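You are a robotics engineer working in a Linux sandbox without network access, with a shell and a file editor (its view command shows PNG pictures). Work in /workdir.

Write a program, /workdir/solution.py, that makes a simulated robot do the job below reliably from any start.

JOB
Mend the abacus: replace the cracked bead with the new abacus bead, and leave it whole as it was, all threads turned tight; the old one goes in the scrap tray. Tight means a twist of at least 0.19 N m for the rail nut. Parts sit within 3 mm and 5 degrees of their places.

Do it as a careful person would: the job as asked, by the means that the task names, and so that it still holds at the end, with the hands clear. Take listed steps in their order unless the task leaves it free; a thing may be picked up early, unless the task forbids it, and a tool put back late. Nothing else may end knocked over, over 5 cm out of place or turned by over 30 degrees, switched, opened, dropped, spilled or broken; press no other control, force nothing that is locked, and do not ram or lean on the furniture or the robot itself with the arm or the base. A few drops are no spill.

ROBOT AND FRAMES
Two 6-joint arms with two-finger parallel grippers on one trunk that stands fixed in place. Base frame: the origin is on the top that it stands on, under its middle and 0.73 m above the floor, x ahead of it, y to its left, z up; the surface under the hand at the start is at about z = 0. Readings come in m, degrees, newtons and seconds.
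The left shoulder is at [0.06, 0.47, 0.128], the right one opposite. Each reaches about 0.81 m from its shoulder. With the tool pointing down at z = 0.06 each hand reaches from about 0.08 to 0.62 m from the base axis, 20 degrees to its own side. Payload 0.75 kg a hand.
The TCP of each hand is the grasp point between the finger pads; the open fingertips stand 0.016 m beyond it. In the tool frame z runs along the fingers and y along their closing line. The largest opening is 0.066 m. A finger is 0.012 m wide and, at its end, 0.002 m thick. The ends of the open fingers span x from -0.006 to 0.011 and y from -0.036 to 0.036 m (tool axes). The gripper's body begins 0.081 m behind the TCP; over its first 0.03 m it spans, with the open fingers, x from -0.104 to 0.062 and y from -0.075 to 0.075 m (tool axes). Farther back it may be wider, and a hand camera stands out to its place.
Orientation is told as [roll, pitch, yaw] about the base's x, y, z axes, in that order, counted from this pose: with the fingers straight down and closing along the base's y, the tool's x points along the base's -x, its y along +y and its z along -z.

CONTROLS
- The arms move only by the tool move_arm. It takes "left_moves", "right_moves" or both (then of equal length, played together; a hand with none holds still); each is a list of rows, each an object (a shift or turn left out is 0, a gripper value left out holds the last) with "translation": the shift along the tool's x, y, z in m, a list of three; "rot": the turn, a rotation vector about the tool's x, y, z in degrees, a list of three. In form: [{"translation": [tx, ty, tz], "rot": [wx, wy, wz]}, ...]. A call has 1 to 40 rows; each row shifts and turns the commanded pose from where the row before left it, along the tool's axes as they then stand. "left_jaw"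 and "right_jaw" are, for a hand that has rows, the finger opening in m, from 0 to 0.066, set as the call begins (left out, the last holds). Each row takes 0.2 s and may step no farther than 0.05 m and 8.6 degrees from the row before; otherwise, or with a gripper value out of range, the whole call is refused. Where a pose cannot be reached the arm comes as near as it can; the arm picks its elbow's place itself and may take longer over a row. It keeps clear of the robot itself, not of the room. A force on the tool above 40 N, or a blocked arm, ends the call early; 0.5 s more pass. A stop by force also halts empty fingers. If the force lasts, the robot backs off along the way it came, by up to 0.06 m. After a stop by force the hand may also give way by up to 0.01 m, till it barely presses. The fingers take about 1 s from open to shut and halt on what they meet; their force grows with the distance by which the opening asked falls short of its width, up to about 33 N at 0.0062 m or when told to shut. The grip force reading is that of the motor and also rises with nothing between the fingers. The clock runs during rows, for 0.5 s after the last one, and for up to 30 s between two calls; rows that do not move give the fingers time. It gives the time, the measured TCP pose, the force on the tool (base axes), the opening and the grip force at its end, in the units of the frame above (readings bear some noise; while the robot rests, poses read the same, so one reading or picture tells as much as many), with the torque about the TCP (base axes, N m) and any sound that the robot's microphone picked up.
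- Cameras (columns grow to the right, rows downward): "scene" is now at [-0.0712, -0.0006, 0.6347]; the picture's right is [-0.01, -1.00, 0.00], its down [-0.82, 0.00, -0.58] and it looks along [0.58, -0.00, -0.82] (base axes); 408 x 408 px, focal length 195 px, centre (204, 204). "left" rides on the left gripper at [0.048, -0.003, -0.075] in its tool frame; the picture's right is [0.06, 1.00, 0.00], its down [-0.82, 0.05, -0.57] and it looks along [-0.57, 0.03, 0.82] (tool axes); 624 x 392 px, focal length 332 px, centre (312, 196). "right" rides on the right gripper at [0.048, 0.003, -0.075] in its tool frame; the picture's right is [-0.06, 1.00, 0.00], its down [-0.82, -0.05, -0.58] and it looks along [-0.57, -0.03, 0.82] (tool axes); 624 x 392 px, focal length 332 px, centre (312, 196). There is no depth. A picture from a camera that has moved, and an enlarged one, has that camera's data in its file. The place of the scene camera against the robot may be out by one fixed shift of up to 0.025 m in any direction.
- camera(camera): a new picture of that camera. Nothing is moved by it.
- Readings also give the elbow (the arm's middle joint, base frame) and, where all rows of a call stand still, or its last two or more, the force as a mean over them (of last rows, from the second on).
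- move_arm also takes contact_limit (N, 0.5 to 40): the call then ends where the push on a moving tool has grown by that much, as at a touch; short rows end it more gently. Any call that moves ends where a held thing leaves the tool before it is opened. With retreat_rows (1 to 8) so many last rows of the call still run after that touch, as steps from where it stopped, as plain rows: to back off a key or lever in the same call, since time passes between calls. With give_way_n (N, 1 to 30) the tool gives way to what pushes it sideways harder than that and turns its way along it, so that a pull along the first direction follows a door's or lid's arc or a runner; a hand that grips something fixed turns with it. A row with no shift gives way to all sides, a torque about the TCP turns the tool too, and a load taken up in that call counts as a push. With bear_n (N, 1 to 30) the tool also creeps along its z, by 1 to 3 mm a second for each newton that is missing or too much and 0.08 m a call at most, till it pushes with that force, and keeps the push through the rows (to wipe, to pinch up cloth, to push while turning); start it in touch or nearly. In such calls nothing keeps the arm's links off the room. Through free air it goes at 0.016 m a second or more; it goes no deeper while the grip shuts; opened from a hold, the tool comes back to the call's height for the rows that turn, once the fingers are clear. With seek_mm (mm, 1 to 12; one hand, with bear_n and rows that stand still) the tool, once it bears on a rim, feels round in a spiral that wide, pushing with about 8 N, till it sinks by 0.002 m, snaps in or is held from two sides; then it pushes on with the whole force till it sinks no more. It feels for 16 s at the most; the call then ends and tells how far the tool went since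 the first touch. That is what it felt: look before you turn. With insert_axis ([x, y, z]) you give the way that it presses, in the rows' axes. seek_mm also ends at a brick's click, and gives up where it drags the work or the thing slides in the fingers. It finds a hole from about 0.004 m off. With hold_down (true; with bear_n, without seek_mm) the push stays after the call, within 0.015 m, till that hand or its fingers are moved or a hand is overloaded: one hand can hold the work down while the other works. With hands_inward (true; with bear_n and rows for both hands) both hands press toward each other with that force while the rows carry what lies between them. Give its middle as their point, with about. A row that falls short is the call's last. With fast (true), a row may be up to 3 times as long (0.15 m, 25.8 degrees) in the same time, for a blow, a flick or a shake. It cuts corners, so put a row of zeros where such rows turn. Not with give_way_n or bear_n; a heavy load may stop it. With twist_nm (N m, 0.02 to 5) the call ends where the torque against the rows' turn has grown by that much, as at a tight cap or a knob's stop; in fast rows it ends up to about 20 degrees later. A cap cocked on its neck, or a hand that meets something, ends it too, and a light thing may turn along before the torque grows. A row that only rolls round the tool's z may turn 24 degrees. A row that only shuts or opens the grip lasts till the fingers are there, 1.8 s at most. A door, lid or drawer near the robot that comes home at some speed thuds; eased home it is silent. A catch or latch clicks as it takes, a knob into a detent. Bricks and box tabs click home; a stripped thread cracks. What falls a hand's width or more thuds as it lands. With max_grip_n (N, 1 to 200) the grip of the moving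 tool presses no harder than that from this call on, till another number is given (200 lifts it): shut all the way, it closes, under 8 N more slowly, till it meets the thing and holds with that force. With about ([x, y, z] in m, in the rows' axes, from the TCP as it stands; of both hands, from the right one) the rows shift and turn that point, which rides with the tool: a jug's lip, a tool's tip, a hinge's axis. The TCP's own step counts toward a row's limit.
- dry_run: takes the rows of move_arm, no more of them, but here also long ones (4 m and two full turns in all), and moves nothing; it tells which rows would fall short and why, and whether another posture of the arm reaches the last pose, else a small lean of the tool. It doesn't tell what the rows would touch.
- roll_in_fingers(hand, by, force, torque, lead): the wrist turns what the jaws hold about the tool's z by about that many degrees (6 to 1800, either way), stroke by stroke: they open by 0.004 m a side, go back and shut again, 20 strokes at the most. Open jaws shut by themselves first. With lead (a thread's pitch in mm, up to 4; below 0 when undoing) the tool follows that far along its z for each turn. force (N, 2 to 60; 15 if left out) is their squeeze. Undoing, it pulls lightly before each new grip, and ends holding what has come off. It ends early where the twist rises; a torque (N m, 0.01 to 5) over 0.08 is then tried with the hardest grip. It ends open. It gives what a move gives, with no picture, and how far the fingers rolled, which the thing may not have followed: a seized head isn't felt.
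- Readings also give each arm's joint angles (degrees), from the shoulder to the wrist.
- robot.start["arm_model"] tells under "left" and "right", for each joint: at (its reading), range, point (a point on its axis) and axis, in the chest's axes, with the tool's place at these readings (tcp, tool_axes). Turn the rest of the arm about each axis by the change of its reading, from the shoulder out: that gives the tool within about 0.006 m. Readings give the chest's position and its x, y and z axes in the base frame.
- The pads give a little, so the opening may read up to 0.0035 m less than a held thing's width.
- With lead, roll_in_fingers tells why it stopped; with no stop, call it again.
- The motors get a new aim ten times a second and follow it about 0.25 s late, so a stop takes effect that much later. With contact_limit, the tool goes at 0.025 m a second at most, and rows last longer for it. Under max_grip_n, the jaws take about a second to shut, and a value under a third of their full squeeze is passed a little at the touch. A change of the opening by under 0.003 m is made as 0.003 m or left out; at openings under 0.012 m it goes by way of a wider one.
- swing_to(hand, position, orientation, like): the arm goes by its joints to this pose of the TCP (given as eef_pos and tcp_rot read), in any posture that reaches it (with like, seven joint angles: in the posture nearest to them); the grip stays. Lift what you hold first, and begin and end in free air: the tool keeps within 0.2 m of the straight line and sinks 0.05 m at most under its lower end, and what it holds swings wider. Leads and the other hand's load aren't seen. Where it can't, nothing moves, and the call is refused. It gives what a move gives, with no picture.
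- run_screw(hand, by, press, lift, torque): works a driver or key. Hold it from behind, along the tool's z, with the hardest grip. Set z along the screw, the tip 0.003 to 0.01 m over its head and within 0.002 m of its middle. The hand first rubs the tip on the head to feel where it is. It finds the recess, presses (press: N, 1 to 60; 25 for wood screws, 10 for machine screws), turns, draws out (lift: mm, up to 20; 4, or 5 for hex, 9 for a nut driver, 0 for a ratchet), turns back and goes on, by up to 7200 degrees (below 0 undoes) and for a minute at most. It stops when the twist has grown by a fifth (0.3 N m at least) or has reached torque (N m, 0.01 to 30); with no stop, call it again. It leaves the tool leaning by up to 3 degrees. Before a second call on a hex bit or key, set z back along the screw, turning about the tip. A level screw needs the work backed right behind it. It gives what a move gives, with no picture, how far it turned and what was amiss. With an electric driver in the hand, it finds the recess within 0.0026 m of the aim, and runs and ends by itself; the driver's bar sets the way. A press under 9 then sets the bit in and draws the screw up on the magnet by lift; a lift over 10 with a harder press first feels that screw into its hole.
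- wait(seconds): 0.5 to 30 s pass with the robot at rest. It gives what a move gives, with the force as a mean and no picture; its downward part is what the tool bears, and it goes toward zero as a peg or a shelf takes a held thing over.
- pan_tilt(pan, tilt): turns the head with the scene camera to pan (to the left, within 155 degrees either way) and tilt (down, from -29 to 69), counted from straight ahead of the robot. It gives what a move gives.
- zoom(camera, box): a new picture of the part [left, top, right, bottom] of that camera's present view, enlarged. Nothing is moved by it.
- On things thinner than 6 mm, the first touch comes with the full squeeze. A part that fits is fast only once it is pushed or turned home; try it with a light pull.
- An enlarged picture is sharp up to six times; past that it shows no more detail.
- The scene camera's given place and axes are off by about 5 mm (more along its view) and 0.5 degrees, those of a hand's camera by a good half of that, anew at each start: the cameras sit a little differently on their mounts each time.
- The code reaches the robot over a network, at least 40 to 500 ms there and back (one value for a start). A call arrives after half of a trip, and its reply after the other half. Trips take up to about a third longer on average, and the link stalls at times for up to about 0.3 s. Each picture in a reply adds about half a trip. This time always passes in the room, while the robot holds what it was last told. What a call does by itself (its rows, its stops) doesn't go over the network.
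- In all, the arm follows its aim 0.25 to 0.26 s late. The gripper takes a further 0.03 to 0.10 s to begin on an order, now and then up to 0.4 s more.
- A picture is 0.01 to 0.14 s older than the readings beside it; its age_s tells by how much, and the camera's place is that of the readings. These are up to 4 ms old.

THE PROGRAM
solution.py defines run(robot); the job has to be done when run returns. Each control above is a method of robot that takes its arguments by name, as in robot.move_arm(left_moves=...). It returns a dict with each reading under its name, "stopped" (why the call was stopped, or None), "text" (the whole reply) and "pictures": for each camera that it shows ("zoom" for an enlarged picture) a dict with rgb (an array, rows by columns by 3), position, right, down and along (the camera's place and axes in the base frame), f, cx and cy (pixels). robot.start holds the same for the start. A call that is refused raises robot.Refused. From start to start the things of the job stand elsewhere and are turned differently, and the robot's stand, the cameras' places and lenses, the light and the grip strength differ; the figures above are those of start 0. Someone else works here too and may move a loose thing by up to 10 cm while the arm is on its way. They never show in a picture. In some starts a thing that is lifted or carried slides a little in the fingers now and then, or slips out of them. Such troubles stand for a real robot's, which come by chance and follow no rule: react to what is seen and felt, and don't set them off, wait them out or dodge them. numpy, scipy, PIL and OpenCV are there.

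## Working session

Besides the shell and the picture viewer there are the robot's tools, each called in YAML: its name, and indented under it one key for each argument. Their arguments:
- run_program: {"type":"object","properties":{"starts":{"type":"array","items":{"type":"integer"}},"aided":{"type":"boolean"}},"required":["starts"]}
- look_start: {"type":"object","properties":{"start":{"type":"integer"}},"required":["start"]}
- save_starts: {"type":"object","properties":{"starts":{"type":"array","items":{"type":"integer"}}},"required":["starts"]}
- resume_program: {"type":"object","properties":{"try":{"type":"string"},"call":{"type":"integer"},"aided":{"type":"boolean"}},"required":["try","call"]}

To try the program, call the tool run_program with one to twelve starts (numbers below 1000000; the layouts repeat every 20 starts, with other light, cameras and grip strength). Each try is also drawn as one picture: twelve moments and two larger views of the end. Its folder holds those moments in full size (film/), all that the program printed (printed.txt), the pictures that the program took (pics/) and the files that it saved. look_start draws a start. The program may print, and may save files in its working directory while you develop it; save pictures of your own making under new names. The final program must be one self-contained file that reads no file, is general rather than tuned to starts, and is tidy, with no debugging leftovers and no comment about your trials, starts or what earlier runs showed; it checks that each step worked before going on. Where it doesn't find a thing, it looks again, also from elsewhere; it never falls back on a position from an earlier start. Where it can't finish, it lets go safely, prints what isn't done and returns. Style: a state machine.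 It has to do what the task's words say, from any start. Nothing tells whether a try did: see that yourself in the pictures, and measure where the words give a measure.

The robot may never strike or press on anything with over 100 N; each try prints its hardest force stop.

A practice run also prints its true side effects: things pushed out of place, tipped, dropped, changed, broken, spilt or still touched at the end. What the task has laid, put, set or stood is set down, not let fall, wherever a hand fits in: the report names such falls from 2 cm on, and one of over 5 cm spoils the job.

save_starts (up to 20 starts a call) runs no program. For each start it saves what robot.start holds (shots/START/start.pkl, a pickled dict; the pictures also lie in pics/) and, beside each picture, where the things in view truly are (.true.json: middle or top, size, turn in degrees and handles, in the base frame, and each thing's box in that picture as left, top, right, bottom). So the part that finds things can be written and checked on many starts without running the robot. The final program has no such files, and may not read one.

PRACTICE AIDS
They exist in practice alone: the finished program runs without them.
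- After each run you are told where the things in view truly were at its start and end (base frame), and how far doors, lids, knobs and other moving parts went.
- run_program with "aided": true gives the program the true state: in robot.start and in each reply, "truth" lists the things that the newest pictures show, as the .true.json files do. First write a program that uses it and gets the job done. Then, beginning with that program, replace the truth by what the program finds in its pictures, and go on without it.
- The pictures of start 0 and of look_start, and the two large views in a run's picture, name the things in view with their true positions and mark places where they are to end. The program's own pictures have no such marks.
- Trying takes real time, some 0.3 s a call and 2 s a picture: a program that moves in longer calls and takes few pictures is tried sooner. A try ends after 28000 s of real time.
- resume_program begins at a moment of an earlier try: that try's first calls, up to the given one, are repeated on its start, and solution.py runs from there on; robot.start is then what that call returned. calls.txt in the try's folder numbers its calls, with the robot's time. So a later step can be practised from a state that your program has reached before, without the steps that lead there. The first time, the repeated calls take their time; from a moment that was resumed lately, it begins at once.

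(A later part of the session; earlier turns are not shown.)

```bash
cd /workdir; cp -r src tmp/src_022b; cat tmp/ed.py; cat src/e_eyes.py
```

```text
def sub(f, a, b, n=1):
    s = open(f).read(); assert s.count(a) >= 1, (f, a[:70]); assert n == 0 or s.count(a) == n, (f, a[:70], s.count(a))
    open(f, 'w').write(s.replace(a, b))
def between(f, a, b, new):
    """replace from the start of a up to the start of b"""
    s = open(f).read(); assert s.count(a) == 1, (f, a, s.count(a)); i = s.index(a); j = len(s) if b is None else s.index(b, i + 1)
    open(f, 'w').write(s[:i] + new + s[j:])


# ---------------------------------------------------------------- the parts, and keeping track of them
MIDDLE = UP * .0085      # the point of a part by which it is gripped


class Part:
    """A bead, a nut or the rail. Its origin is the middle of its underside; `home` is its place in the axes of the abacus."""

    def __init__(self, kind, name, home, where='abacus'):
        self.kind, self.name, self.home = kind, name, np.array(home, float)
        self.where = where                  # abacus, stud (a nut that is not tight), hand, lying, tray or lost
        self.T, self.tilt = None, 0         # the level pose of the spot where it was last known, and its lean toward x there
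        self.sure = False                   # whether that lean is known
        self.rise = 0                       # how far a nut stands over its seat
        self.arm = None                     # the arm that serves its place
        self.tries = self.misses = 0        # the steps begun with it, and the failures to put it on
        self.slips = []                     # the tool poses in which taking it from where it lies has failed
        self.shape = getattr(Shape(), kind)((0, 0, 0))
        self.width = {'nut': .025, 'rail': .03}.get(kind, .028)
        self.entry = STUD_TOP if kind in ('nut', 'rail') else ROD_TOP
        self.spine = np.outer(np.linspace(-.09, .09, 9) if kind == 'rail' else [0], (1, 0, 0))

    def hold(self, pitch=0):
        """Its pose in the tool's axes when it lies amid the pads. Over a bead the gripper's body tips up a little."""
        pitch += .03 * (self.kind in ('bead', 'cracked'))
        return pose((PAD_X, 0, .009)) @ inv(grasp_pose(MIDDLE, 0, pitch))

    def height(self, tilt):
        """How high its middle lies when it rests with this lean."""
        return max(r * abs(np.sin(tilt)) + (MIDDLE[2] - z) * np.cos(tilt) for _, _, z, r in self.shape.rings + [[0, 0, 0, 0]])

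    def lie(self, tilt):
        """Its pose against the spot on which it rests with this lean."""
        return pose(UP * self.height(tilt), rot((0, tilt, 0))) @ pose(-MIDDLE)

    def lies(self):
        """The turns and leans in which it may have come to rest."""
        around = np.radians(np.arange(0, 360, 45))
        if self.kind == 'nut':
            return [(0, 0), (0, np.pi)] + [(turn, np.pi / 2) for turn in around]
        return [(0, 0)] + [(turn, tilt) for tilt, turns in ((.7, around), (np.pi / 2, around[:4])) for turn in turns if self.kind != 'rail']

    def note(self, T):
        """Remember that it rests in this pose."""
        middle, axis = apply(T, MIDDLE), T[:3, 2]
        yaw = np.arctan2(axis[1], axis[0]) if np.hypot(*axis[:2]) > .3 else heading(T)
        self.tilt = np.arctan2(axis @ rot(UP * yaw)[:, 0], axis[2])
        self.T = level(middle, yaw, middle[2] - self.height(self.tilt))

    @property
    def round(self):
        """Whether it can be gripped from any side."""
        return self.kind != 'rail' and abs(np.sin(self.tilt)) < .2


class Eyes:
    """Finds the abacus, the parts and the tray in pictures."""

    def __init__(self, robot, belief, room):
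        self.robot, self.belief, self.room = robot, belief, room
        self.nuts = [Part('nut', name + ' rail nut', (end * STUD_X, 0, RAIL_Z + RAIL_H)) for name, end in (('near', -1), ('far', 1))]
        self.rail = Part('rail', 'rail', (0, 0, RAIL_Z))
        self.beads = {(rod, tier): Part('bead', 'bead', (rod * ROD_GAP, 0, BEAM_Z + tier * BEAD_H)) for rod in RODS for tier in TIERS}
        self.parts = [*self.nuts, self.rail, *self.beads.values()]
        self.tray, self.abacus_in_scene, self.mistakes = None, None, []
        self.stand, self.bulk = Shape().stand(), Shape()
        for x, (length, width), height in BULK:
            self.bulk.box((x - length - .004, -width - .004, 0), (x + length + .004, width + .004, height), PLAIN)

    def those(self, where):
        return [part for part in self.parts if part.where == where]

    def home(self, part, height=None, yaw=None):
        """The part's pose at its place, or over it with its underside at the given height."""
        abacus = self.belief.abacus
        return level(apply(abacus, part.home), heading(abacus) if yaw is None else yaw, part.home[2] + part.rise if height is None else height)

    def frame(self, without=None):
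        return Shape().frame([part for part in self.those('abacus') if part is not without])

    def loose_bodies(self, arm, without=None):
        """The load and any loose nut, in the camera's axes."""
        bodies = [(part, inv(arm.eye) @ self.home(part)) for part in self.those('stud')] + [(arm.load, inv(arm.mount) @ arm.hold)]
        return [(part.shape, T) for part, T in bodies if part and part is not without]

    # the scene camera
    def scene(self, middle=None, radius=None):
        """A picture of the scene camera, or of a part of its view."""
        pic = Picture(self.robot.camera(camera='scene')['pictures']['scene'])
        return pic if middle is None else self.enlarged(pic, middle, radius)

    def enlarged(self, pic, middle, radius):
        X = apply(inv(pic.told), middle)
        half = min(pic.f * radius / X[2], pic.size.min() / 2)
        u = np.clip(pic.pixels(X), half, pic.size - half)
        return Picture(self.robot.zoom(camera='scene', box=np.r_[u - half, u + half].round().tolist())['pictures']['zoom'], pic.table)

    def scene_eye(self, pic):
        return pose(self.belief.abacus[:3, 3] - self.abacus_in_scene) @ pic.told

    def find_abacus(self):
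        """Its pose as the scene camera has it, or None."""
        whole = self.scene()
        view = TopView(whole, whole.told, [], .05)
        timber = view.seen & (view.red > .25) & (view.blue < -.12) & (XY[..., 0] > .05)
        labels, count = ndimage.label(ndimage.binary_closing(timber, iterations=5))
        blobs = sorted((XY[labels == k + 1] for k in range(count)), key=lambda blob: abs(np.log(len(blob) * CELL ** 2 / .025)))
        shape = self.frame().stand()
        for blob in (blob for blob in blobs[:3] if len(blob) > 500):
            middle, (x, y) = blob.mean(0), np.linalg.eigh(np.cov(blob.T))[1][:, 1]
            pic = self.enlarged(whole, (*middle, .07), .19)
            for turn in (0, .4, -.4, .8, -.8, 1.2, -1.2, 1.6):
                guess = inv(pic.told) @ level(middle, np.arctan2(y, x) + turn)
                fit = Fit(pic, shape, guess, [.025, .025, .015, .008, .008, .15]).search((20, 10, 5, 2.5)).refine()
                if fit.share > .7 and fit.count > 150:
                    self.abacus_in_scene = (pic.told @ fit.T)[:3, 3]
                    return pic.told @ fit.T
        return None

    # the abacus in a hand's camera
    def fit_frame(self, arm, pic, spread, without=None):
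        guess, pivot = inv(arm.eye) @ self.belief.abacus, apply(inv(self.belief.abacus), arm.T[:3, 3])
        others = [(self.stand, guess)] + self.loose_bodies(arm) + ([(without.shape, inv(arm.eye) @ self.home(without))] if without else [])
        shape = self.frame(without)
        fit = Fit(pic, shape, guess, spread, others, pivot).refine()
        if fit.share < .7:
            fit = max(fit, Fit(pic, shape, guess, 1.5 * spread, others, pivot).search((5, 2.5)).refine(), key=lambda f: f.share)
        return fit if fit.share > .5 and fit.count > 30 else None

    def sight(self, arm, pic, without=None):
        """Learn from the picture how the hand lies against the frame; True if that was seen."""
        belief, floor = self.belief, np.repeat([.0012, .005], 3)
        H = belief.against_abacus(arm)
        if (belief.doubt(H) > np.repeat([.003, .015], 3)).any():
            fit = Fit(pic, self.frame().stand(), inv(arm.eye) @ belief.abacus, 1.5 * belief.doubt(H) + floor, self.loose_bodies(arm),
                      apply(inv(belief.abacus), arm.T[:3, 3])).search((20, 10, 5, 2.5)).refine()
            if fit.share < .6 or fit.count < 100:
                return False
            belief.learn(H, -fit.offset, 40 * np.linalg.inv(fit.information) + np.diag(np.repeat([.001, .003], 3) ** 2))
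            H = belief.against_abacus(arm)
        fit = self.fit_frame(arm, pic, 1.5 * belief.doubt(H) + floor, without)
        if fit:
            belief.learn(H, -fit.offset, 6 * np.linalg.inv(fit.information) + np.diag(np.repeat([.0002, .001], 3) ** 2))
        return fit is not None

    def redness(self, arm, pic):
        """How red each bead over the beam looks, where it can be seen."""
        u = np.stack(np.meshgrid(*(np.arange(0, n, 4) for n in pic.size)), -1).reshape(-1, 2)
        u = u[pic.shows(u)]
        eye = inv(self.belief.abacus) @ arm.eye
        rays = pic.rays(u) @ eye[:3, :3].T
        depth, material = self.frame().cast(eye[:3, 3], rays)
        u, X = u[material == BEAD], eye[:3, 3] + rays[material == BEAD] * depth[material == BEAD, None]
        places = np.c_[np.round(X[:, 0] / ROD_GAP), np.floor((X[:, 2] - BEAM_Z) / BEAD_H)]
        samples = {place: pic.red[u[:, 1], u[:, 0]][(places == place).all(1)] for place in self.beads}
        return {place: np.median(red) for place, red in samples.items() if len(red) >= 6}

    # single parts in a hand's camera
    def fit_part(self, arm, pic, part, guesses, spread, enough=1.6):
        """The part's pose in the tool's axes, from the first guess that fits well enough or else from the best, or None."""
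        abacus = inv(arm.eye) @ self.belief.abacus
        others = [(self.stand, abacus), (self.frame(part), abacus)] + self.loose_bodies(arm, part)
        best, most = None, 0
        for guess in guesses:
            fit = Fit(pic, part.shape, inv(arm.mount) @ guess, spread(guess) if callable(spread) else spread, others, MIDDLE).search().refine()
            score = fit.share + fit.likeness() if fit.share > .55 and fit.count > 20 else 0
            if score > 1.17 and score + .002 * fit.count > most:
                best, most = arm.mount @ fit.T, score + .002 * fit.count
            if score > enough:
                break
        return best

    def gauge(self, arm, pic):
        """Measure how the load lies in the fingers, where it may have slid or swung; True if it was seen."""
        down, turn = -arm.T[2, :3], .015 if arm.load.kind == 'rail' else 1e-4
        swung = [arm.hold @ pose(MIDDLE, rot((0, tilt, 0))) @ pose(-MIDDLE) for tilt in (-.3, .3)]
        hold = self.fit_part(arm, pic, arm.load, [arm.hold], [.002, .0007, .002, .015, .06, turn])
        if hold is None:
            hold = self.fit_part(arm, pic, arm.load, [pose(.009 * down) @ arm.hold, arm.hold] + swung, [.004, .0007, .004, .015, .15, turn])
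        if hold is not None:
            arm.hold = hold
        return hold is not None

    def find_on_stud(self, arm, pic, nut):
        """Note the axis and the rise of a nut that sits on its stud; True if it was seen."""
        seen = self.fit_part(arm, pic, nut, [inv(arm.T) @ self.home(nut)], [.002, .002, .003, .02, .02, 1e-4])
        nut.note(self.home(nut) if seen is None else arm.T @ seen)
        nut.rise = nut.T[2, 3] - nut.home[2]
        return seen is not None

    def find_on_abacus(self, arm, pic, part):
        """Note a lost part that has fallen back to its place, or that is perched over it."""
        heights = [part.home[2] + .004 * (part.kind == 'nut'), part.entry] + [part.entry - .01] * (part.kind == 'rail')
        guesses = [inv(arm.T) @ self.home(part, height) for height in heights]
        seen = self.fit_part(arm, pic, part, guesses, [.002, .002, .003, .02, .04, .02 if part.kind == 'rail' else 1e-4])
        if seen is None:
            return
        off = apply(inv(self.belief.abacus) @ arm.T @ seen, part.spine) - part.spine - part.home
        if (np.abs(off) < (.003, .003, .008 if part.kind == 'nut' else .003)).all():
            part.where, part.rise = ('stud', off[0, 2]) if part.kind == 'nut' else ('abacus', 0)
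            part.note(arm.T @ seen)
        elif off[:, 2].min() > -.003 and part.home[2] + off[:, 2].max() > RAIL_Z and self.doubts((arm.T @ seen)[:2, 3]) < 2:
            part.where = 'lying'
            part.note(arm.T @ seen)

    def load_on_frame(self, arm):
        """The pose of the load in the frame's own axes, from one picture of both, or None."""
        pic = arm.picture()
        if self.gauge(arm, pic):
            fit = self.fit_frame(arm, pic, np.array([.002, .002, .003, .01, .015, .008]))
            if fit:
                return inv(arm.mount @ fit.T) @ arm.hold
        return None

    def find_lying(self, arm, part):
        """Look closely at the part where it should lie, and note its pose; True if it is there."""
        pic, spot = arm.picture(), part.T
        self.room.note(self.top_view(arm, pic, 0))
        if spot[2, 3] < .02 and part.kind != 'rail':
            found = [T[:2, 3] for T in self.strays(self.top_view(arm, pic, .009), part)] or [spot[:2, 3]]
            xy = min(found, key=lambda xy: np.linalg.norm(xy - spot[:2, 3]))
            spot = level(xy, heading(spot), self.floor(xy))
        lies = [(0, part.tilt)] + [lie for lie in part.lies() if lie != (0, part.tilt)]
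        shifts = (0, -.012, .012) if part.kind == 'rail' else (0,)
        guesses = [inv(arm.T) @ spot @ level((shift, 0), turn) @ part.lie(tilt) for turn, tilt in lies for shift in shifts]
        yaw = .05 if part.kind == 'rail' else .25
        spread = lambda guess: np.hypot([.005, .005, .004, .01, .01, 1e-4], np.r_[0, 0, 0, yaw * self.turning(part, arm.T @ guess)])
        seen = self.fit_part(arm, pic, part, guesses, spread, 1.5 if part.sure and part.kind != 'nut' else 2)
        part.sure = seen is not None
        if seen is None:
            return False
        part.note(arm.T @ seen)
        if spot[2, 3] == 0:
            T, _, H = arm.true(arm.q)
            self.belief.learn((H[2] + np.cross(H[3:].T, T[:3, :3] @ seen[:3, 3])[:, 2])[None], [-part.T[2, 3]], [[.001 ** 2]])
            part.note(arm.T @ seen)
            part.T[2, 3] = 0
        return True

    @staticmethod
    def turning(part, T):
        """How a turn about the upright shows in the part's own axes, leaving out a round part's spin."""
        return np.abs(T[2, :3]) * (1, 1, part.kind == 'rail')

    # the table
    def floor(self, xy):
        if patch(self.belief.abacus, BOARD, xy):
            return BOARD_Z
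        return TRAY_FLOOR if self.tray is not None and patch(self.tray, TRAY, xy) else 0

    def top_view(self, arm, pic, height):
        load = [(arm.load.shape, arm.T @ arm.hold)] if arm.load else []
        return TopView(pic, arm.eye, load if height > RAIL_Z else load + [(self.bulk, self.belief.abacus)], height)

    def doubts(self, xy):
        """How often a find at this place has come to nothing."""
        return sum(np.linalg.norm(xy - other) < .02 for other in self.mistakes)

    def strays(self, view, part):
        """Those things in view that could be this part, as no other part is known to be there."""
        others = [other for other in self.parts if other is not part and other.kind in (part.kind, 'rail')]
        taken = [X[:2] for other in others if other.where == 'lying' for X in apply(other.T, other.spine)]
        taken += [self.home(nut)[:2, 3] for nut in self.nuts if nut.where in ('abacus', 'stud')]
        found = [T for T in view.parts(part.kind) if self.room.in_reach[cells(T[:3, 3])] and self.doubts(T[:2, 3]) < 2]
        return [T for T in found if all(np.linalg.norm(T[:2, 3] - xy) > .02 for xy in taken)]

    def scan(self, view_at):
        """Take in the table, the tray and any lost part from a picture, given as top views by height; returns the cells seen."""
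        floor = view_at(0)
        self.room.note(floor)
        if self.tray is None:
            self.tray = next(iter(view_at(TRAY_H * .7).trays()), None)
        for part in self.those('lost'):
            for T in self.strays(view_at(.009), part)[:1]:
                flipped = part.T is not None and np.cos(heading(T) - heading(part.T)) < 0
                part.T, part.tilt = level(T[:2, 3], heading(T) + np.pi * flipped, self.floor(T[:2, 3])), 0
                part.where = 'tray' if part.kind == 'cracked' and part.T[2, 3] == TRAY_FLOOR else 'lying'
        return floor.seen

    def scan_hand(self, arm, pic):
        for nut in (nut for nut in self.nuts if nut.where == 'lost' and self.rail.where == 'abacus'):
            for T in self.strays(self.top_view(arm, pic, nut.home[2] + .01), nut):
                if patch(self.belief.abacus, (FRAME_X, FRAME_Y), T[:2, 3]):
                    nut.where, nut.T, nut.tilt = 'lying', raised(T, nut.home[2]), 0
        return self.scan(lambda height: self.top_view(arm, pic, height))

    def scan_scene(self):
        whole, seen = self.scene(), False
        for pic in [self.enlarged(whole, (.28, y, 0), .26) for y in (0, .3, -.3)] + [whole]:
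            seen = seen | self.scan(lambda height: TopView(pic, self.scene_eye(pic), [(self.bulk, self.belief.abacus)], height))
        return seen

    def sees_tray(self, view):
        """Whether the tray stands where it was last seen."""
        red, inner, outer = view.scarlet > .5, patch(self.tray, TRAY - .016) & view.seen, ~patch(self.tray, TRAY + .016) & view.seen
        return inner.sum() > 30 and red[inner].mean() > .8 and (red & outer & patch(self.tray, TRAY + .06)).sum() < 60

    def in_tray(self, view):
        """Whether a bead shows amid the red of the tray."""
        found = view.match(1 - view.scarlet, .011, (.006, .012), [0], .55)
        return any((np.abs(apply(inv(self.tray), T[:3, 3])[:2]) < TRAY - .005).all() for _, T in found)

    def low_things(self, without=None, tray=True):
        """The cells under the parts that lie about and under the wall of the tray."""
        mask = np.zeros(XY.shape[:2], bool)
        for part in self.those('lying'):
            if part is not without:
                mask |= patch(part.T, (FRAME_X if part.kind == 'rail' else .014, .015))
        return mask | patch(self.tray, TRAY) & ~patch(self.tray, TRAY - .005) if tray and self.tray is not None else mask
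```

```bash
cd /workdir; cat src/a_geom.py src/c_arm.py
```

```text
from itertools import product

import cv2
import numpy as np
from scipy import ndimage
from scipy.spatial.transform import Rotation

# ---------------------------------------------------------------- poses
UP = np.array([0, 0, 1.])


def pose(p=(0, 0, 0), R=None):
    T = np.eye(4)
    T[:3, 3] = p
    if R is not None:
        T[:3, :3] = R
    return T


def inv(T):
    return pose(-T[:3, :3].T @ T[:3, 3], T[:3, :3].T)


def apply(T, X):
    return np.asarray(X, float) @ T[:3, :3].T + T[:3, 3]


def rot(v):
    return cv2.Rodrigues(np.asarray(v, float))[0]


def rotvec(R):
    return Rotation.from_matrix(R).as_rotvec()


def unit(v):
    return v / (np.linalg.norm(v, axis=-1, keepdims=True) + 1e-12)


def nudged(T, d):
    """T shifted by d[:3] and turned by d[3:] about its own origin, both in the outer axes."""
    return pose(T[:3, 3] + d[:3], rot(d[3:]) @ T[:3, :3])


def gap(A, B):
    """The nudge that takes B to A."""
    return np.r_[A[:3, 3] - B[:3, 3], rotvec(A[:3, :3] @ B[:3, :3].T)]


def level(xy, yaw=0, z=0):
    return pose((xy[0], xy[1], z), rot(UP * yaw))


def raised(T, height):
    return pose(UP * height) @ T


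def heading(T):
    return np.arctan2(-T[..., 0, 1], T[..., 1, 1])


def wrap(angle):
    return (angle + np.pi) % (2 * np.pi) - np.pi


def angle_between(A, B):
    """The angle between the z axes of two poses."""
    return np.arccos(np.clip(A[:3, 2] @ B[:3, 2], -1, 1))


# ---------------------------------------------------------------- arms
HANDS = ('left', 'right')
JOINTS = [0, 1, 3, 4, 5, 6]
DOWN = np.diag([-1., 1, -1])
FRICTION = np.radians([.25, .58, .52, .19, .17, .35])      # how far a joint trails its aim, either way
SLIP = np.radians([.13, .2, .18, .07, .08, .12])           # how unevenly a joint makes a small step
SCATTER = .001                                             # how far the aim of any one move is off
STRETCH = .592                                             # the farthest that the wrist is sent from the shoulder
SWING = np.radians(75)                                     # the farthest that an arm is swung toward the trunk
TWIST = np.radians(155)                                    # the farthest that the wrist is rolled either way
LONG_ROLL = np.radians(23.9)                               # the most that the wrist rolls in one row
WIDE, FULL_GRIP = .066, 200
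PAD_X = .002                                               # how far the middle of the pads lies off the wrist's axis


class Stopped(Exception):
    """A move ended early, or the hand no longer holds its load."""


def grasp_pose(p, yaw, pitch=0):
    """Fingers down at p; the camera looks toward `yaw`, and `pitch` swings the fingertips that way."""
    return pose(p, rot(UP * yaw) @ rot((0, -pitch, 0)) @ DOWN)


class Chain:
    """The joints of one arm."""

    def __init__(self, model, chest):
        self.axes = unit(np.array(model['axis'])[JOINTS])
        self.points = np.array(model['point'])[JOINTS] + chest
        self.zero = np.radians(model['at'])[JOINTS]
        U, _, V = np.linalg.svd(np.array(model['tool_axes']).T)
        self.tool = pose(model['tcp'] + chest, U @ V)
        self.shoulder = self.points[1]
        self.wrist = apply(inv(self.tool), self.points[4])
        self.upper, self.fore = np.linalg.norm(self.points[[1, 4]] - self.points[2], axis=1)

    def forward(self, q):
        """The tool's pose, its rates by joint, and the joints' places."""
        T, axes, points = np.eye(4), [], []
        for axis, point, angle in zip(self.axes, self.points, q - self.zero):
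            axes.append(T[:3, :3] @ axis)
            points.append(apply(T, point))
            R = rot(axis * angle)
            T = T @ pose(point - R @ point, R)
        T = T @ self.tool
        return T, np.c_[np.cross(axes, T[:3, 3] - points), axes].T, np.array(points)

    def levers(self, q):
        """How far out from the shoulder and from the elbow the wrist's weight hangs."""
        points = self.forward(q)[2]
        out = np.hypot(*(points[[4, 2]] - self.shoulder)[:, :2].T)
        return np.array([0, out[0], out[0] - out[1], 0, 0, 0])

    def solve(self, T, q, forward=None):
        for _ in range(40):
            now, J = (forward or self.forward)(q)[:2]
            miss = gap(T, now)
            if np.abs(miss).max() < 2e-6:
                break
            change = np.linalg.solve(J.T @ J + 1e-6 * np.eye(6), J.T @ miss)
            q = q + change / max(1, np.abs(change).max() / .3)
        return q

    def azimuth(self, p):
        return np.arctan2(p[..., 1] - self.shoulder[1], p[..., 0] - self.shoulder[0])

    def wrist_at(self, T):
        return T[..., :3, :3] @ self.wrist + T[..., :3, 3]

    def elbow_at(self, T):
        out = self.wrist_at(T) - self.shoulder
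        length = np.linalg.norm(out, axis=-1, keepdims=True)
        along = (length ** 2 + self.upper ** 2 - self.fore ** 2) / (2 * length)
        over = unit(np.cross(np.cross(out, UP), out))
        return self.shoulder + out * along / length + over * np.sqrt(np.maximum(self.upper ** 2 - along ** 2, 0))

    def wrist_angles(self, T):
        """How far the forearm is rolled, the wrist is bent and the hand is rolled at a tool pose."""
        wrist = self.wrist_at(T)
        forearm = unit(wrist - self.elbow_at(T))
        hinge = unit(np.cross(forearm, T[..., :3, 2]))
        x, y = ((hinge * T[..., :3, k]).sum(-1) for k in (0, 1))
        level_hinge = unit(np.cross(UP, wrist - self.shoulder))
        return np.arccos((hinge * level_hinge).sum(-1)), np.arccos((forearm * T[..., :3, 2]).sum(-1)), np.arctan2(-x, y)

    def roll_at(self, T):
        return self.wrist_angles(T)[2]


class Belief:
    """A Kalman filter for where the abacus stands and for how each hand truly lies against its readings.

    Per arm it holds six joint offsets, the give of shoulder and elbow under weight, and a rest that fades as the arm moves."""
    REST = np.array([.0012] * 3 + [.004] * 3)

    def __init__(self):
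        arm = np.r_[np.radians([2, 1.5, 1.5, 3.5, 2, 3.5]), .03, .03, self.REST]
        self.x = np.zeros(31)
        self.P = np.diag(np.r_[.015, .015, .03, arm, arm] ** 2)

    @property
    def abacus(self):
        return level(self.x[:2], self.x[2])

    def jolt(self):
        """The frame has been touched, so it may have shifted in its stand."""
        self.P[:3, :3] += np.diag([.0006, .0006, .004]) ** 2

    @staticmethod
    def share_of(arm):
        return 3 + 14 * HANDS.index(arm.hand) + np.arange(14)

    def true(self, arm, q):
        """The true pose of the tool at the read joints q, its rates by joint and its rates by state."""
        x, levers = self.x[self.share_of(arm)], arm.chain.levers(q)
        T, J, _ = arm.chain.forward(q + x[:6] + levers * np.r_[0, x[6:8], 0, 0, 0])
        H = np.zeros((6, len(self.x)))
        H[:, self.share_of(arm)] = np.c_[J, (J * levers)[:, 1:3], np.eye(6)]
        return nudged(T, x[8:]), J, H

    def against_abacus(self, arm):
        """The rates by state of the tool's pose against the abacus, in the axes of the abacus."""
        T, _, H = self.true(arm, arm.q)
        H[:2, :2] = -np.eye(2)
        H[:, 2] = -np.r_[np.cross(UP, T[:3, 3] - self.abacus[:3, 3]), UP]
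        return np.kron(np.eye(2), self.abacus[:3, :3].T) @ H

    def doubt(self, H):
        return np.sqrt(np.diag(H @ self.P @ H.T))

    def fade(self, arm, travel):
        keep, rest = np.exp(-travel / 1.2), self.share_of(arm)[8:]
        self.x[rest] *= keep
        self.P[rest] *= keep
        self.P[:, rest] *= keep
        self.P[rest, rest] += (1 - keep ** 2) * self.REST ** 2

    def learn(self, H, miss, noise):
        gain = self.P @ H.T @ np.linalg.inv(H @ self.P @ H.T + noise)
        self.x += gain @ miss
        self.P -= gain @ H @ self.P
        self.P = (self.P + self.P.T) / 2


class Arm:
    """Moves one hand to true poses, making up for the sag and the friction of its joints."""

    def __init__(self, robot, hand, belief):
        self.robot, self.hand, self.belief = robot, hand, belief
        self.side = 1 if hand == 'left' else -1
        self.chain = Chain(robot.start['arm_model'][hand], np.array(robot.start['chest position']))
        self.q, self.bias = self.chain.zero, np.zeros(6)
        self.load, self.hold = None, np.eye(4)      # the part in the fingers, and its pose in the tool's axes
        self.read(robot.start)
        self.lose_aim()
        self.mount = self.told_mount = inv(self.chain.forward(self.q)[0]) @ Picture(robot.start['pictures'][hand]).told
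        belief.learn(self.true(self.q)[2][:3], np.zeros(3), np.eye(3) * .006 ** 2)

    # readings
    def locate(self, T, near):
        q = self.chain.solve(T, near)
        self.belief.fade(self, np.linalg.norm((q - self.q) * (1, 1, 1, 1, 1, .3)))
        self.q = q

    def read(self, reply):
        R = Rotation.from_euler('xyz', reply[self.hand + '_tcp_rot'], degrees=True).as_matrix() @ DOWN
        self.locate(pose(reply[self.hand + '_eef_pos'], R), np.radians(reply[self.hand + '_joint angles'])[JOINTS])
        self.width, self.twist = reply[self.hand + '_width'], reply[self.hand + '_moment'] @ R[:, 2]
        return reply

    def picture(self):
        pic = Picture(self.robot.camera(camera=self.hand)['pictures'][self.hand])
        self.locate(pic.told @ inv(self.told_mount), self.q)
        pic.hide_fingers(self.mount, self.width)
        return pic

    def true(self, q):
        return self.belief.true(self, q)

    @property
    def T(self):
        return self.true(self.q)[0]

    @property
    def eye(self):
        return self.T @ self.mount

    @property
    def tip(self):
        """The point of the tool whose place counts: the underside of the load, or the spot between the pads."""
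        return self.hold[:3, 3] if self.load else UP * .009

    @property
    def crosswise(self):
        """Whether the pads hold the load by its faces or edges rather than by its girth."""
        return abs(self.hold[1, 2]) > .15

    def grips(self, part):
        return (.01 if self.crosswise else part.width - .007) < self.width < part.width + .003

    def miss(self, T):
        """How far the tip and the tool's turn are from what T asks, and the rates of that by joint."""
        now, J, _ = self.true(self.q)
        J = np.r_[J[:3] + np.cross(J[3:].T, now[:3, :3] @ self.tip).T, J[3:]]
        return np.r_[apply(T, self.tip) - apply(now, self.tip), gap(T, now)[3:]], J

    # reach
    def overreach(self, T):
        """The level shift that would bring the wrist within the arm's length and within its swing."""
        wrist = self.chain.wrist_at(T)
        out = wrist - self.chain.shoulder
        flat = out * (1, 1, 0)
        length, radius = (np.linalg.norm(v, axis=-1, keepdims=True) for v in (out, flat))
        swing = -self.side * self.chain.azimuth(wrist)[..., None] - self.belief.x[self.belief.share_of(self)[0]]
        return self.side * np.cross(UP, flat) * np.maximum(swing - SWING, 0) - flat / radius * np.maximum(length - STRETCH, 0)

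    def reaches(self, T):
        """Whether the arm takes up a tool pose as it is, with its joints well inside their ranges."""
        forearm, bend, roll = self.chain.wrist_angles(T)
        wrist = self.chain.wrist_at(T)
        roomy = (np.linalg.norm(wrist - self.chain.shoulder, axis=-1) > .2) & (self.side * self.chain.azimuth(wrist) < .6)
        return (np.linalg.norm(self.overreach(T), axis=-1) < .001) & roomy & (forearm < 1.2) & (bend > .4) & (bend < 2.05) & (np.abs(roll) < TWIST)

    def within_reach(self, T):
        """T, leant about the tip as far as the arm's reach asks."""
        for _ in range(30):
            shift, tip = self.overreach(T), apply(T, self.tip)
            if np.linalg.norm(shift) < 5e-5 or T[2, 2] > -.6:
                break
            lever = self.chain.wrist_at(T) - tip
            R = rot(np.cross(lever, shift) / max(lever @ lever, 2 * np.linalg.norm(shift)))
            T = pose(tip - R @ tip, R) @ T
        return T

    # the aim of the joints, which they trail by their sag and their slack
    def sag(self, q):
        return self.bias + np.radians([0, .6, -.5, 0, 0, 0]) + np.radians([0, -3.6, 0, 0, 0, 0]) * self.chain.levers(q)

    def rebias(self, way):
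        """After a move in free air; `way` is the direction in which each joint last moved, or 0."""
        lag = self.aim - self.q - self.sag(self.q)
        self.slack = np.where(way == 0, np.clip(lag, -FRICTION, FRICTION), way * FRICTION)
        scatter, doubt = np.linalg.inv(self.chain.forward(self.q)[1])[:, :3] * SCATTER, (.8 * FRICTION) ** 2
        noise = scatter @ scatter.T + np.diag(doubt + SLIP ** 2 + (way == 0) * FRICTION ** 2)
        self.bias = np.clip(self.bias + doubt * np.linalg.solve(noise, lag - self.slack), -.02, .02)

    def lose_aim(self):
        self.aim, self.slack = self.q, np.clip(-self.sag(self.q), -FRICTION, FRICTION)

    def set_aim(self):
        """Tell the robot the aim outright; only in free air."""
        self.bias = np.zeros(6)
        aim = self.q + self.sag(self.q)
        T = self.chain.forward(aim)[0]
        angles = Rotation.from_matrix(T[:3, :3] @ DOWN).as_euler('xyz', degrees=True)
        try:
            self.read(self.robot.swing_to(hand=self.hand, position=T[:3, 3].tolist(), orientation=angles.tolist(),
                                          like=np.insert(np.degrees(aim), 2, 0).tolist()))
        except self.robot.Refused:
            return
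        self.aim = aim
        self.rebias(np.zeros(6))

    def rows(self, aims):
        poses, rows = [self.chain.forward(q)[0] for q in [self.aim] + aims], []
        for a, b in zip(poses, poses[1:]):
            d = gap(inv(a) @ b, np.eye(4))
            n = int(max(np.linalg.norm(d[:3]) / .045, np.linalg.norm(d[3:]) / .145)) + 1
            rows += [{'translation': (rot(-d[3:] * k / n) @ d[:3] / n).tolist(), 'rot': np.degrees(d[3:] / n).tolist()} for k in range(n)]
        return rows

    def play(self, rows, aim, jaw=None, **options):
        if jaw is not None:
            options[self.hand + '_jaw'] = float(min(jaw, WIDE))
        self.aim = aim
        for k in range(0, len(rows), 40):
            reason = self.read(self.robot.move_arm(**{self.hand + '_moves': rows[k:k + 40]}, **options))['stopped']
            if reason:
                self.lose_aim()
                raise Stopped(reason)
        if self.load and self.width < self.load.width / 3:
            raise Stopped('the fingers are empty')

    # moves
    def open(self, jaw):
        self.play([{}], self.aim, jaw, max_grip_n=FULL_GRIP)

    def shut(self, force=FULL_GRIP):
        """Shut the fingers, with each joint's aim amid its slack, where the joint stands firmest."""
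        aim, self.slack = self.aim - self.slack, np.zeros(6)
        self.play(self.rows([aim]) + [{}] * 4, aim, 0, max_grip_n=force)

    def roll_toward(self, yaw):
        """The turn of the wrist, within its range, after which the camera looks toward `yaw`."""
        now = self.chain.roll_at(self.T)
        return now - wrap(now + yaw - heading(self.T))

    def roll(self, angle):
        """Turn the wrist alone; a positive angle runs a nut down."""
        n = int(abs(angle) / LONG_ROLL - 1e-6) + 1
        T, J, _ = self.chain.forward(self.aim)
        change = np.eye(6)[5] * angle * np.sign(J[3:, 5] @ T[:3, 2])
        self.slack[5] = np.sign(change[5]) * FRICTION[5]
        self.play([{'rot': [0, 0, float(np.degrees(angle) / n)]}] * n, self.aim + change)

    def wring(self, angle, torque, biting):
        """Roll in steps, shorter ones once the thread bites, till the twist reaches the torque or the fingers stray.

        Returns the greatest twist."""
        start, most = self.T, 0
        while angle > .05 and most < torque and np.hypot(*(self.T - start)[:2, 3]) < .005:
            stride = min(angle, LONG_ROLL / 2 if biting or most > torque / 3 else LONG_ROLL)
            self.roll(stride)
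            angle, most = angle - stride, max(most, -self.twist)
        return most

    def follow(self, poses, jaw=None, free=True):
        """Pass through true poses that lie close together; `free` tells that nothing holds the hand back."""
        start, q, slack, aims = self.q, self.q, self.slack, []
        for T in poses:
            before, q = q, self.chain.solve(self.within_reach(T), q, self.true)
            slack = np.clip(slack + 6 * (q - before), -FRICTION, FRICTION)
            aims.append(q + self.sag(q) + slack)
        self.slack = slack
        self.play(self.rows(aims), aims[-1], jaw)
        if free:
            self.rebias(np.sign(slack) * (np.abs(slack) == FRICTION) * (np.abs(self.q - start) > .001))

    def line(self, T, pace=.01, jaw=None, free=True):
        """Go straight to T, at most `pace` in a row."""
        now = self.T
        d = gap(T, now)
        n = int(max(np.linalg.norm(d[:3]) / pace, np.linalg.norm(d[3:]) / .1)) + 1
        self.follow([nudged(now, d * (k + 1) / n) for k in range(n)], jaw, free)

    def pass_height(self, height, way):
        """Go up (way 1) or down (way -1) at least as far as this height, aiming farther while the joints stick; True if it got there."""
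        for extra in (.002, .005, .009):
            short = (height - self.T[2, 3]) * way
            if short > 0:
                self.line(raised(self.T, way * (short + extra)), .005, free=False)
        return (height - self.T[2, 3]) * way <= 0

    def route(self, end, height):
        """Poses that lead up from here, across at the given height with little lean, and down to `end`."""
        ends = []
        for T in (self.T, end):
            yaw = self.chain.azimuth(self.chain.wrist_at(T)) + self.chain.roll_at(T)
            ends.append(np.r_[T[:3, 3], yaw, rotvec(rot(-UP * yaw) @ T[:3, :3] @ DOWN)])
        sides, way = [], []
        for e in ends:
            top = np.r_[e[:2], max(e[2], height), e[3], e[4:] / max(1, np.linalg.norm(e[4:]) / .36)]
            sides.append([e] + [np.r_[(e + top)[:3] / 2, e[3:]]] * bool((top - e)[4:].any()) + [top])
        corners = sides[0] + sides[1][::-1]
        for a, b in zip(corners, corners[1:]):
            n = int(max(np.linalg.norm((b - a)[:3]) / .03, np.linalg.norm((b - a)[3:]) / .13) + .99)
            way += [a + (b - a) * (k + 1) / n for k in range(n)] + [b] * min(n, 2)
        return [self.within_reach(pose(w[:3], rot(UP * w[3]) @ rot(w[4:]) @ DOWN)) for w in way[:-1] or ends[1:]]

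    def settle(self, T, across=.001, height=.0015, tilt=.02, turn=.02, tries=6):
        """In free air, step those joints that bring the tool within the given bounds of T most surely."""
        T, bounds, bias = self.within_reach(T), np.array([across, across, height, tilt, tilt, turn]), self.bias
        for k in range(tries + 3):
            miss, J = self.miss(T)
            miss, J = miss / bounds, J / bounds[:, None]
            worst = max(np.hypot(*miss[:2]), abs(miss[2]), np.hypot(*miss[3:5]), abs(miss[5]))
            lag = self.aim - self.q - self.sag(self.q) + self.bias - bias
            blocked = np.linalg.norm((J @ (lag - np.clip(lag, -FRICTION, FRICTION)) * bounds)[:3]) > .009
            if worst <= (1 if k < tries else 2) or blocked:
                break
            options = []
            for pick in range(1, 64):
                use = (pick >> np.arange(6)) & 1
                change = np.linalg.solve((J * use).T @ (J * use) + 300 * np.eye(6), (J * use).T @ miss)
                risk = use * SLIP * np.where(change * self.slack > 0, .6, 1)
                options.append((((miss - J @ change) ** 2).sum() + ((J * risk) ** 2).sum(), change * use))
            change = min(options, key=lambda option: option[0])[1]
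            way, before = np.sign(change), self.q
            aim = self.aim + change + way * np.maximum(.8 * (FRICTION - way * self.slack), .1 * FRICTION)
            self.play(self.rows([aim]), aim)
            self.rebias(way * ((self.q - before) * way > np.minimum(.3 * np.abs(change), .001)))

    def slide_in(self, T):
        """Work a load that rests on a tip toward T, in small steps mostly of the wrist; True once it has sunk below T."""
        pushes = 0
        for steps_left in range(14, -1, -1):
            miss, J = self.miss(self.within_reach(T))
            if miss[2] > .003 or not steps_left:
                return miss[2] > .003
            off = np.hypot(*miss[:2])
            push = pushes < 7 and (off < .0012 or miss[2] < 0)
            pushes += push
            shift, A = np.r_[unit(miss[:2]) * min(.0025, 1.5 * off), -.001 * push], np.r_[J[:3], .03 * J[3:]]
            change = np.linalg.solve(A.T @ A + np.diag([.003, .03, .03, .0003, .0003, .003]), J[:3].T @ shift)
            change *= np.linalg.norm(shift) / (np.linalg.norm(J[:3] @ change) + 1e-9)
            change[5] += (miss[5] - J[5] @ change) / J[5, 5]
            self.play(self.rows([self.aim + change]), self.aim + change)
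```

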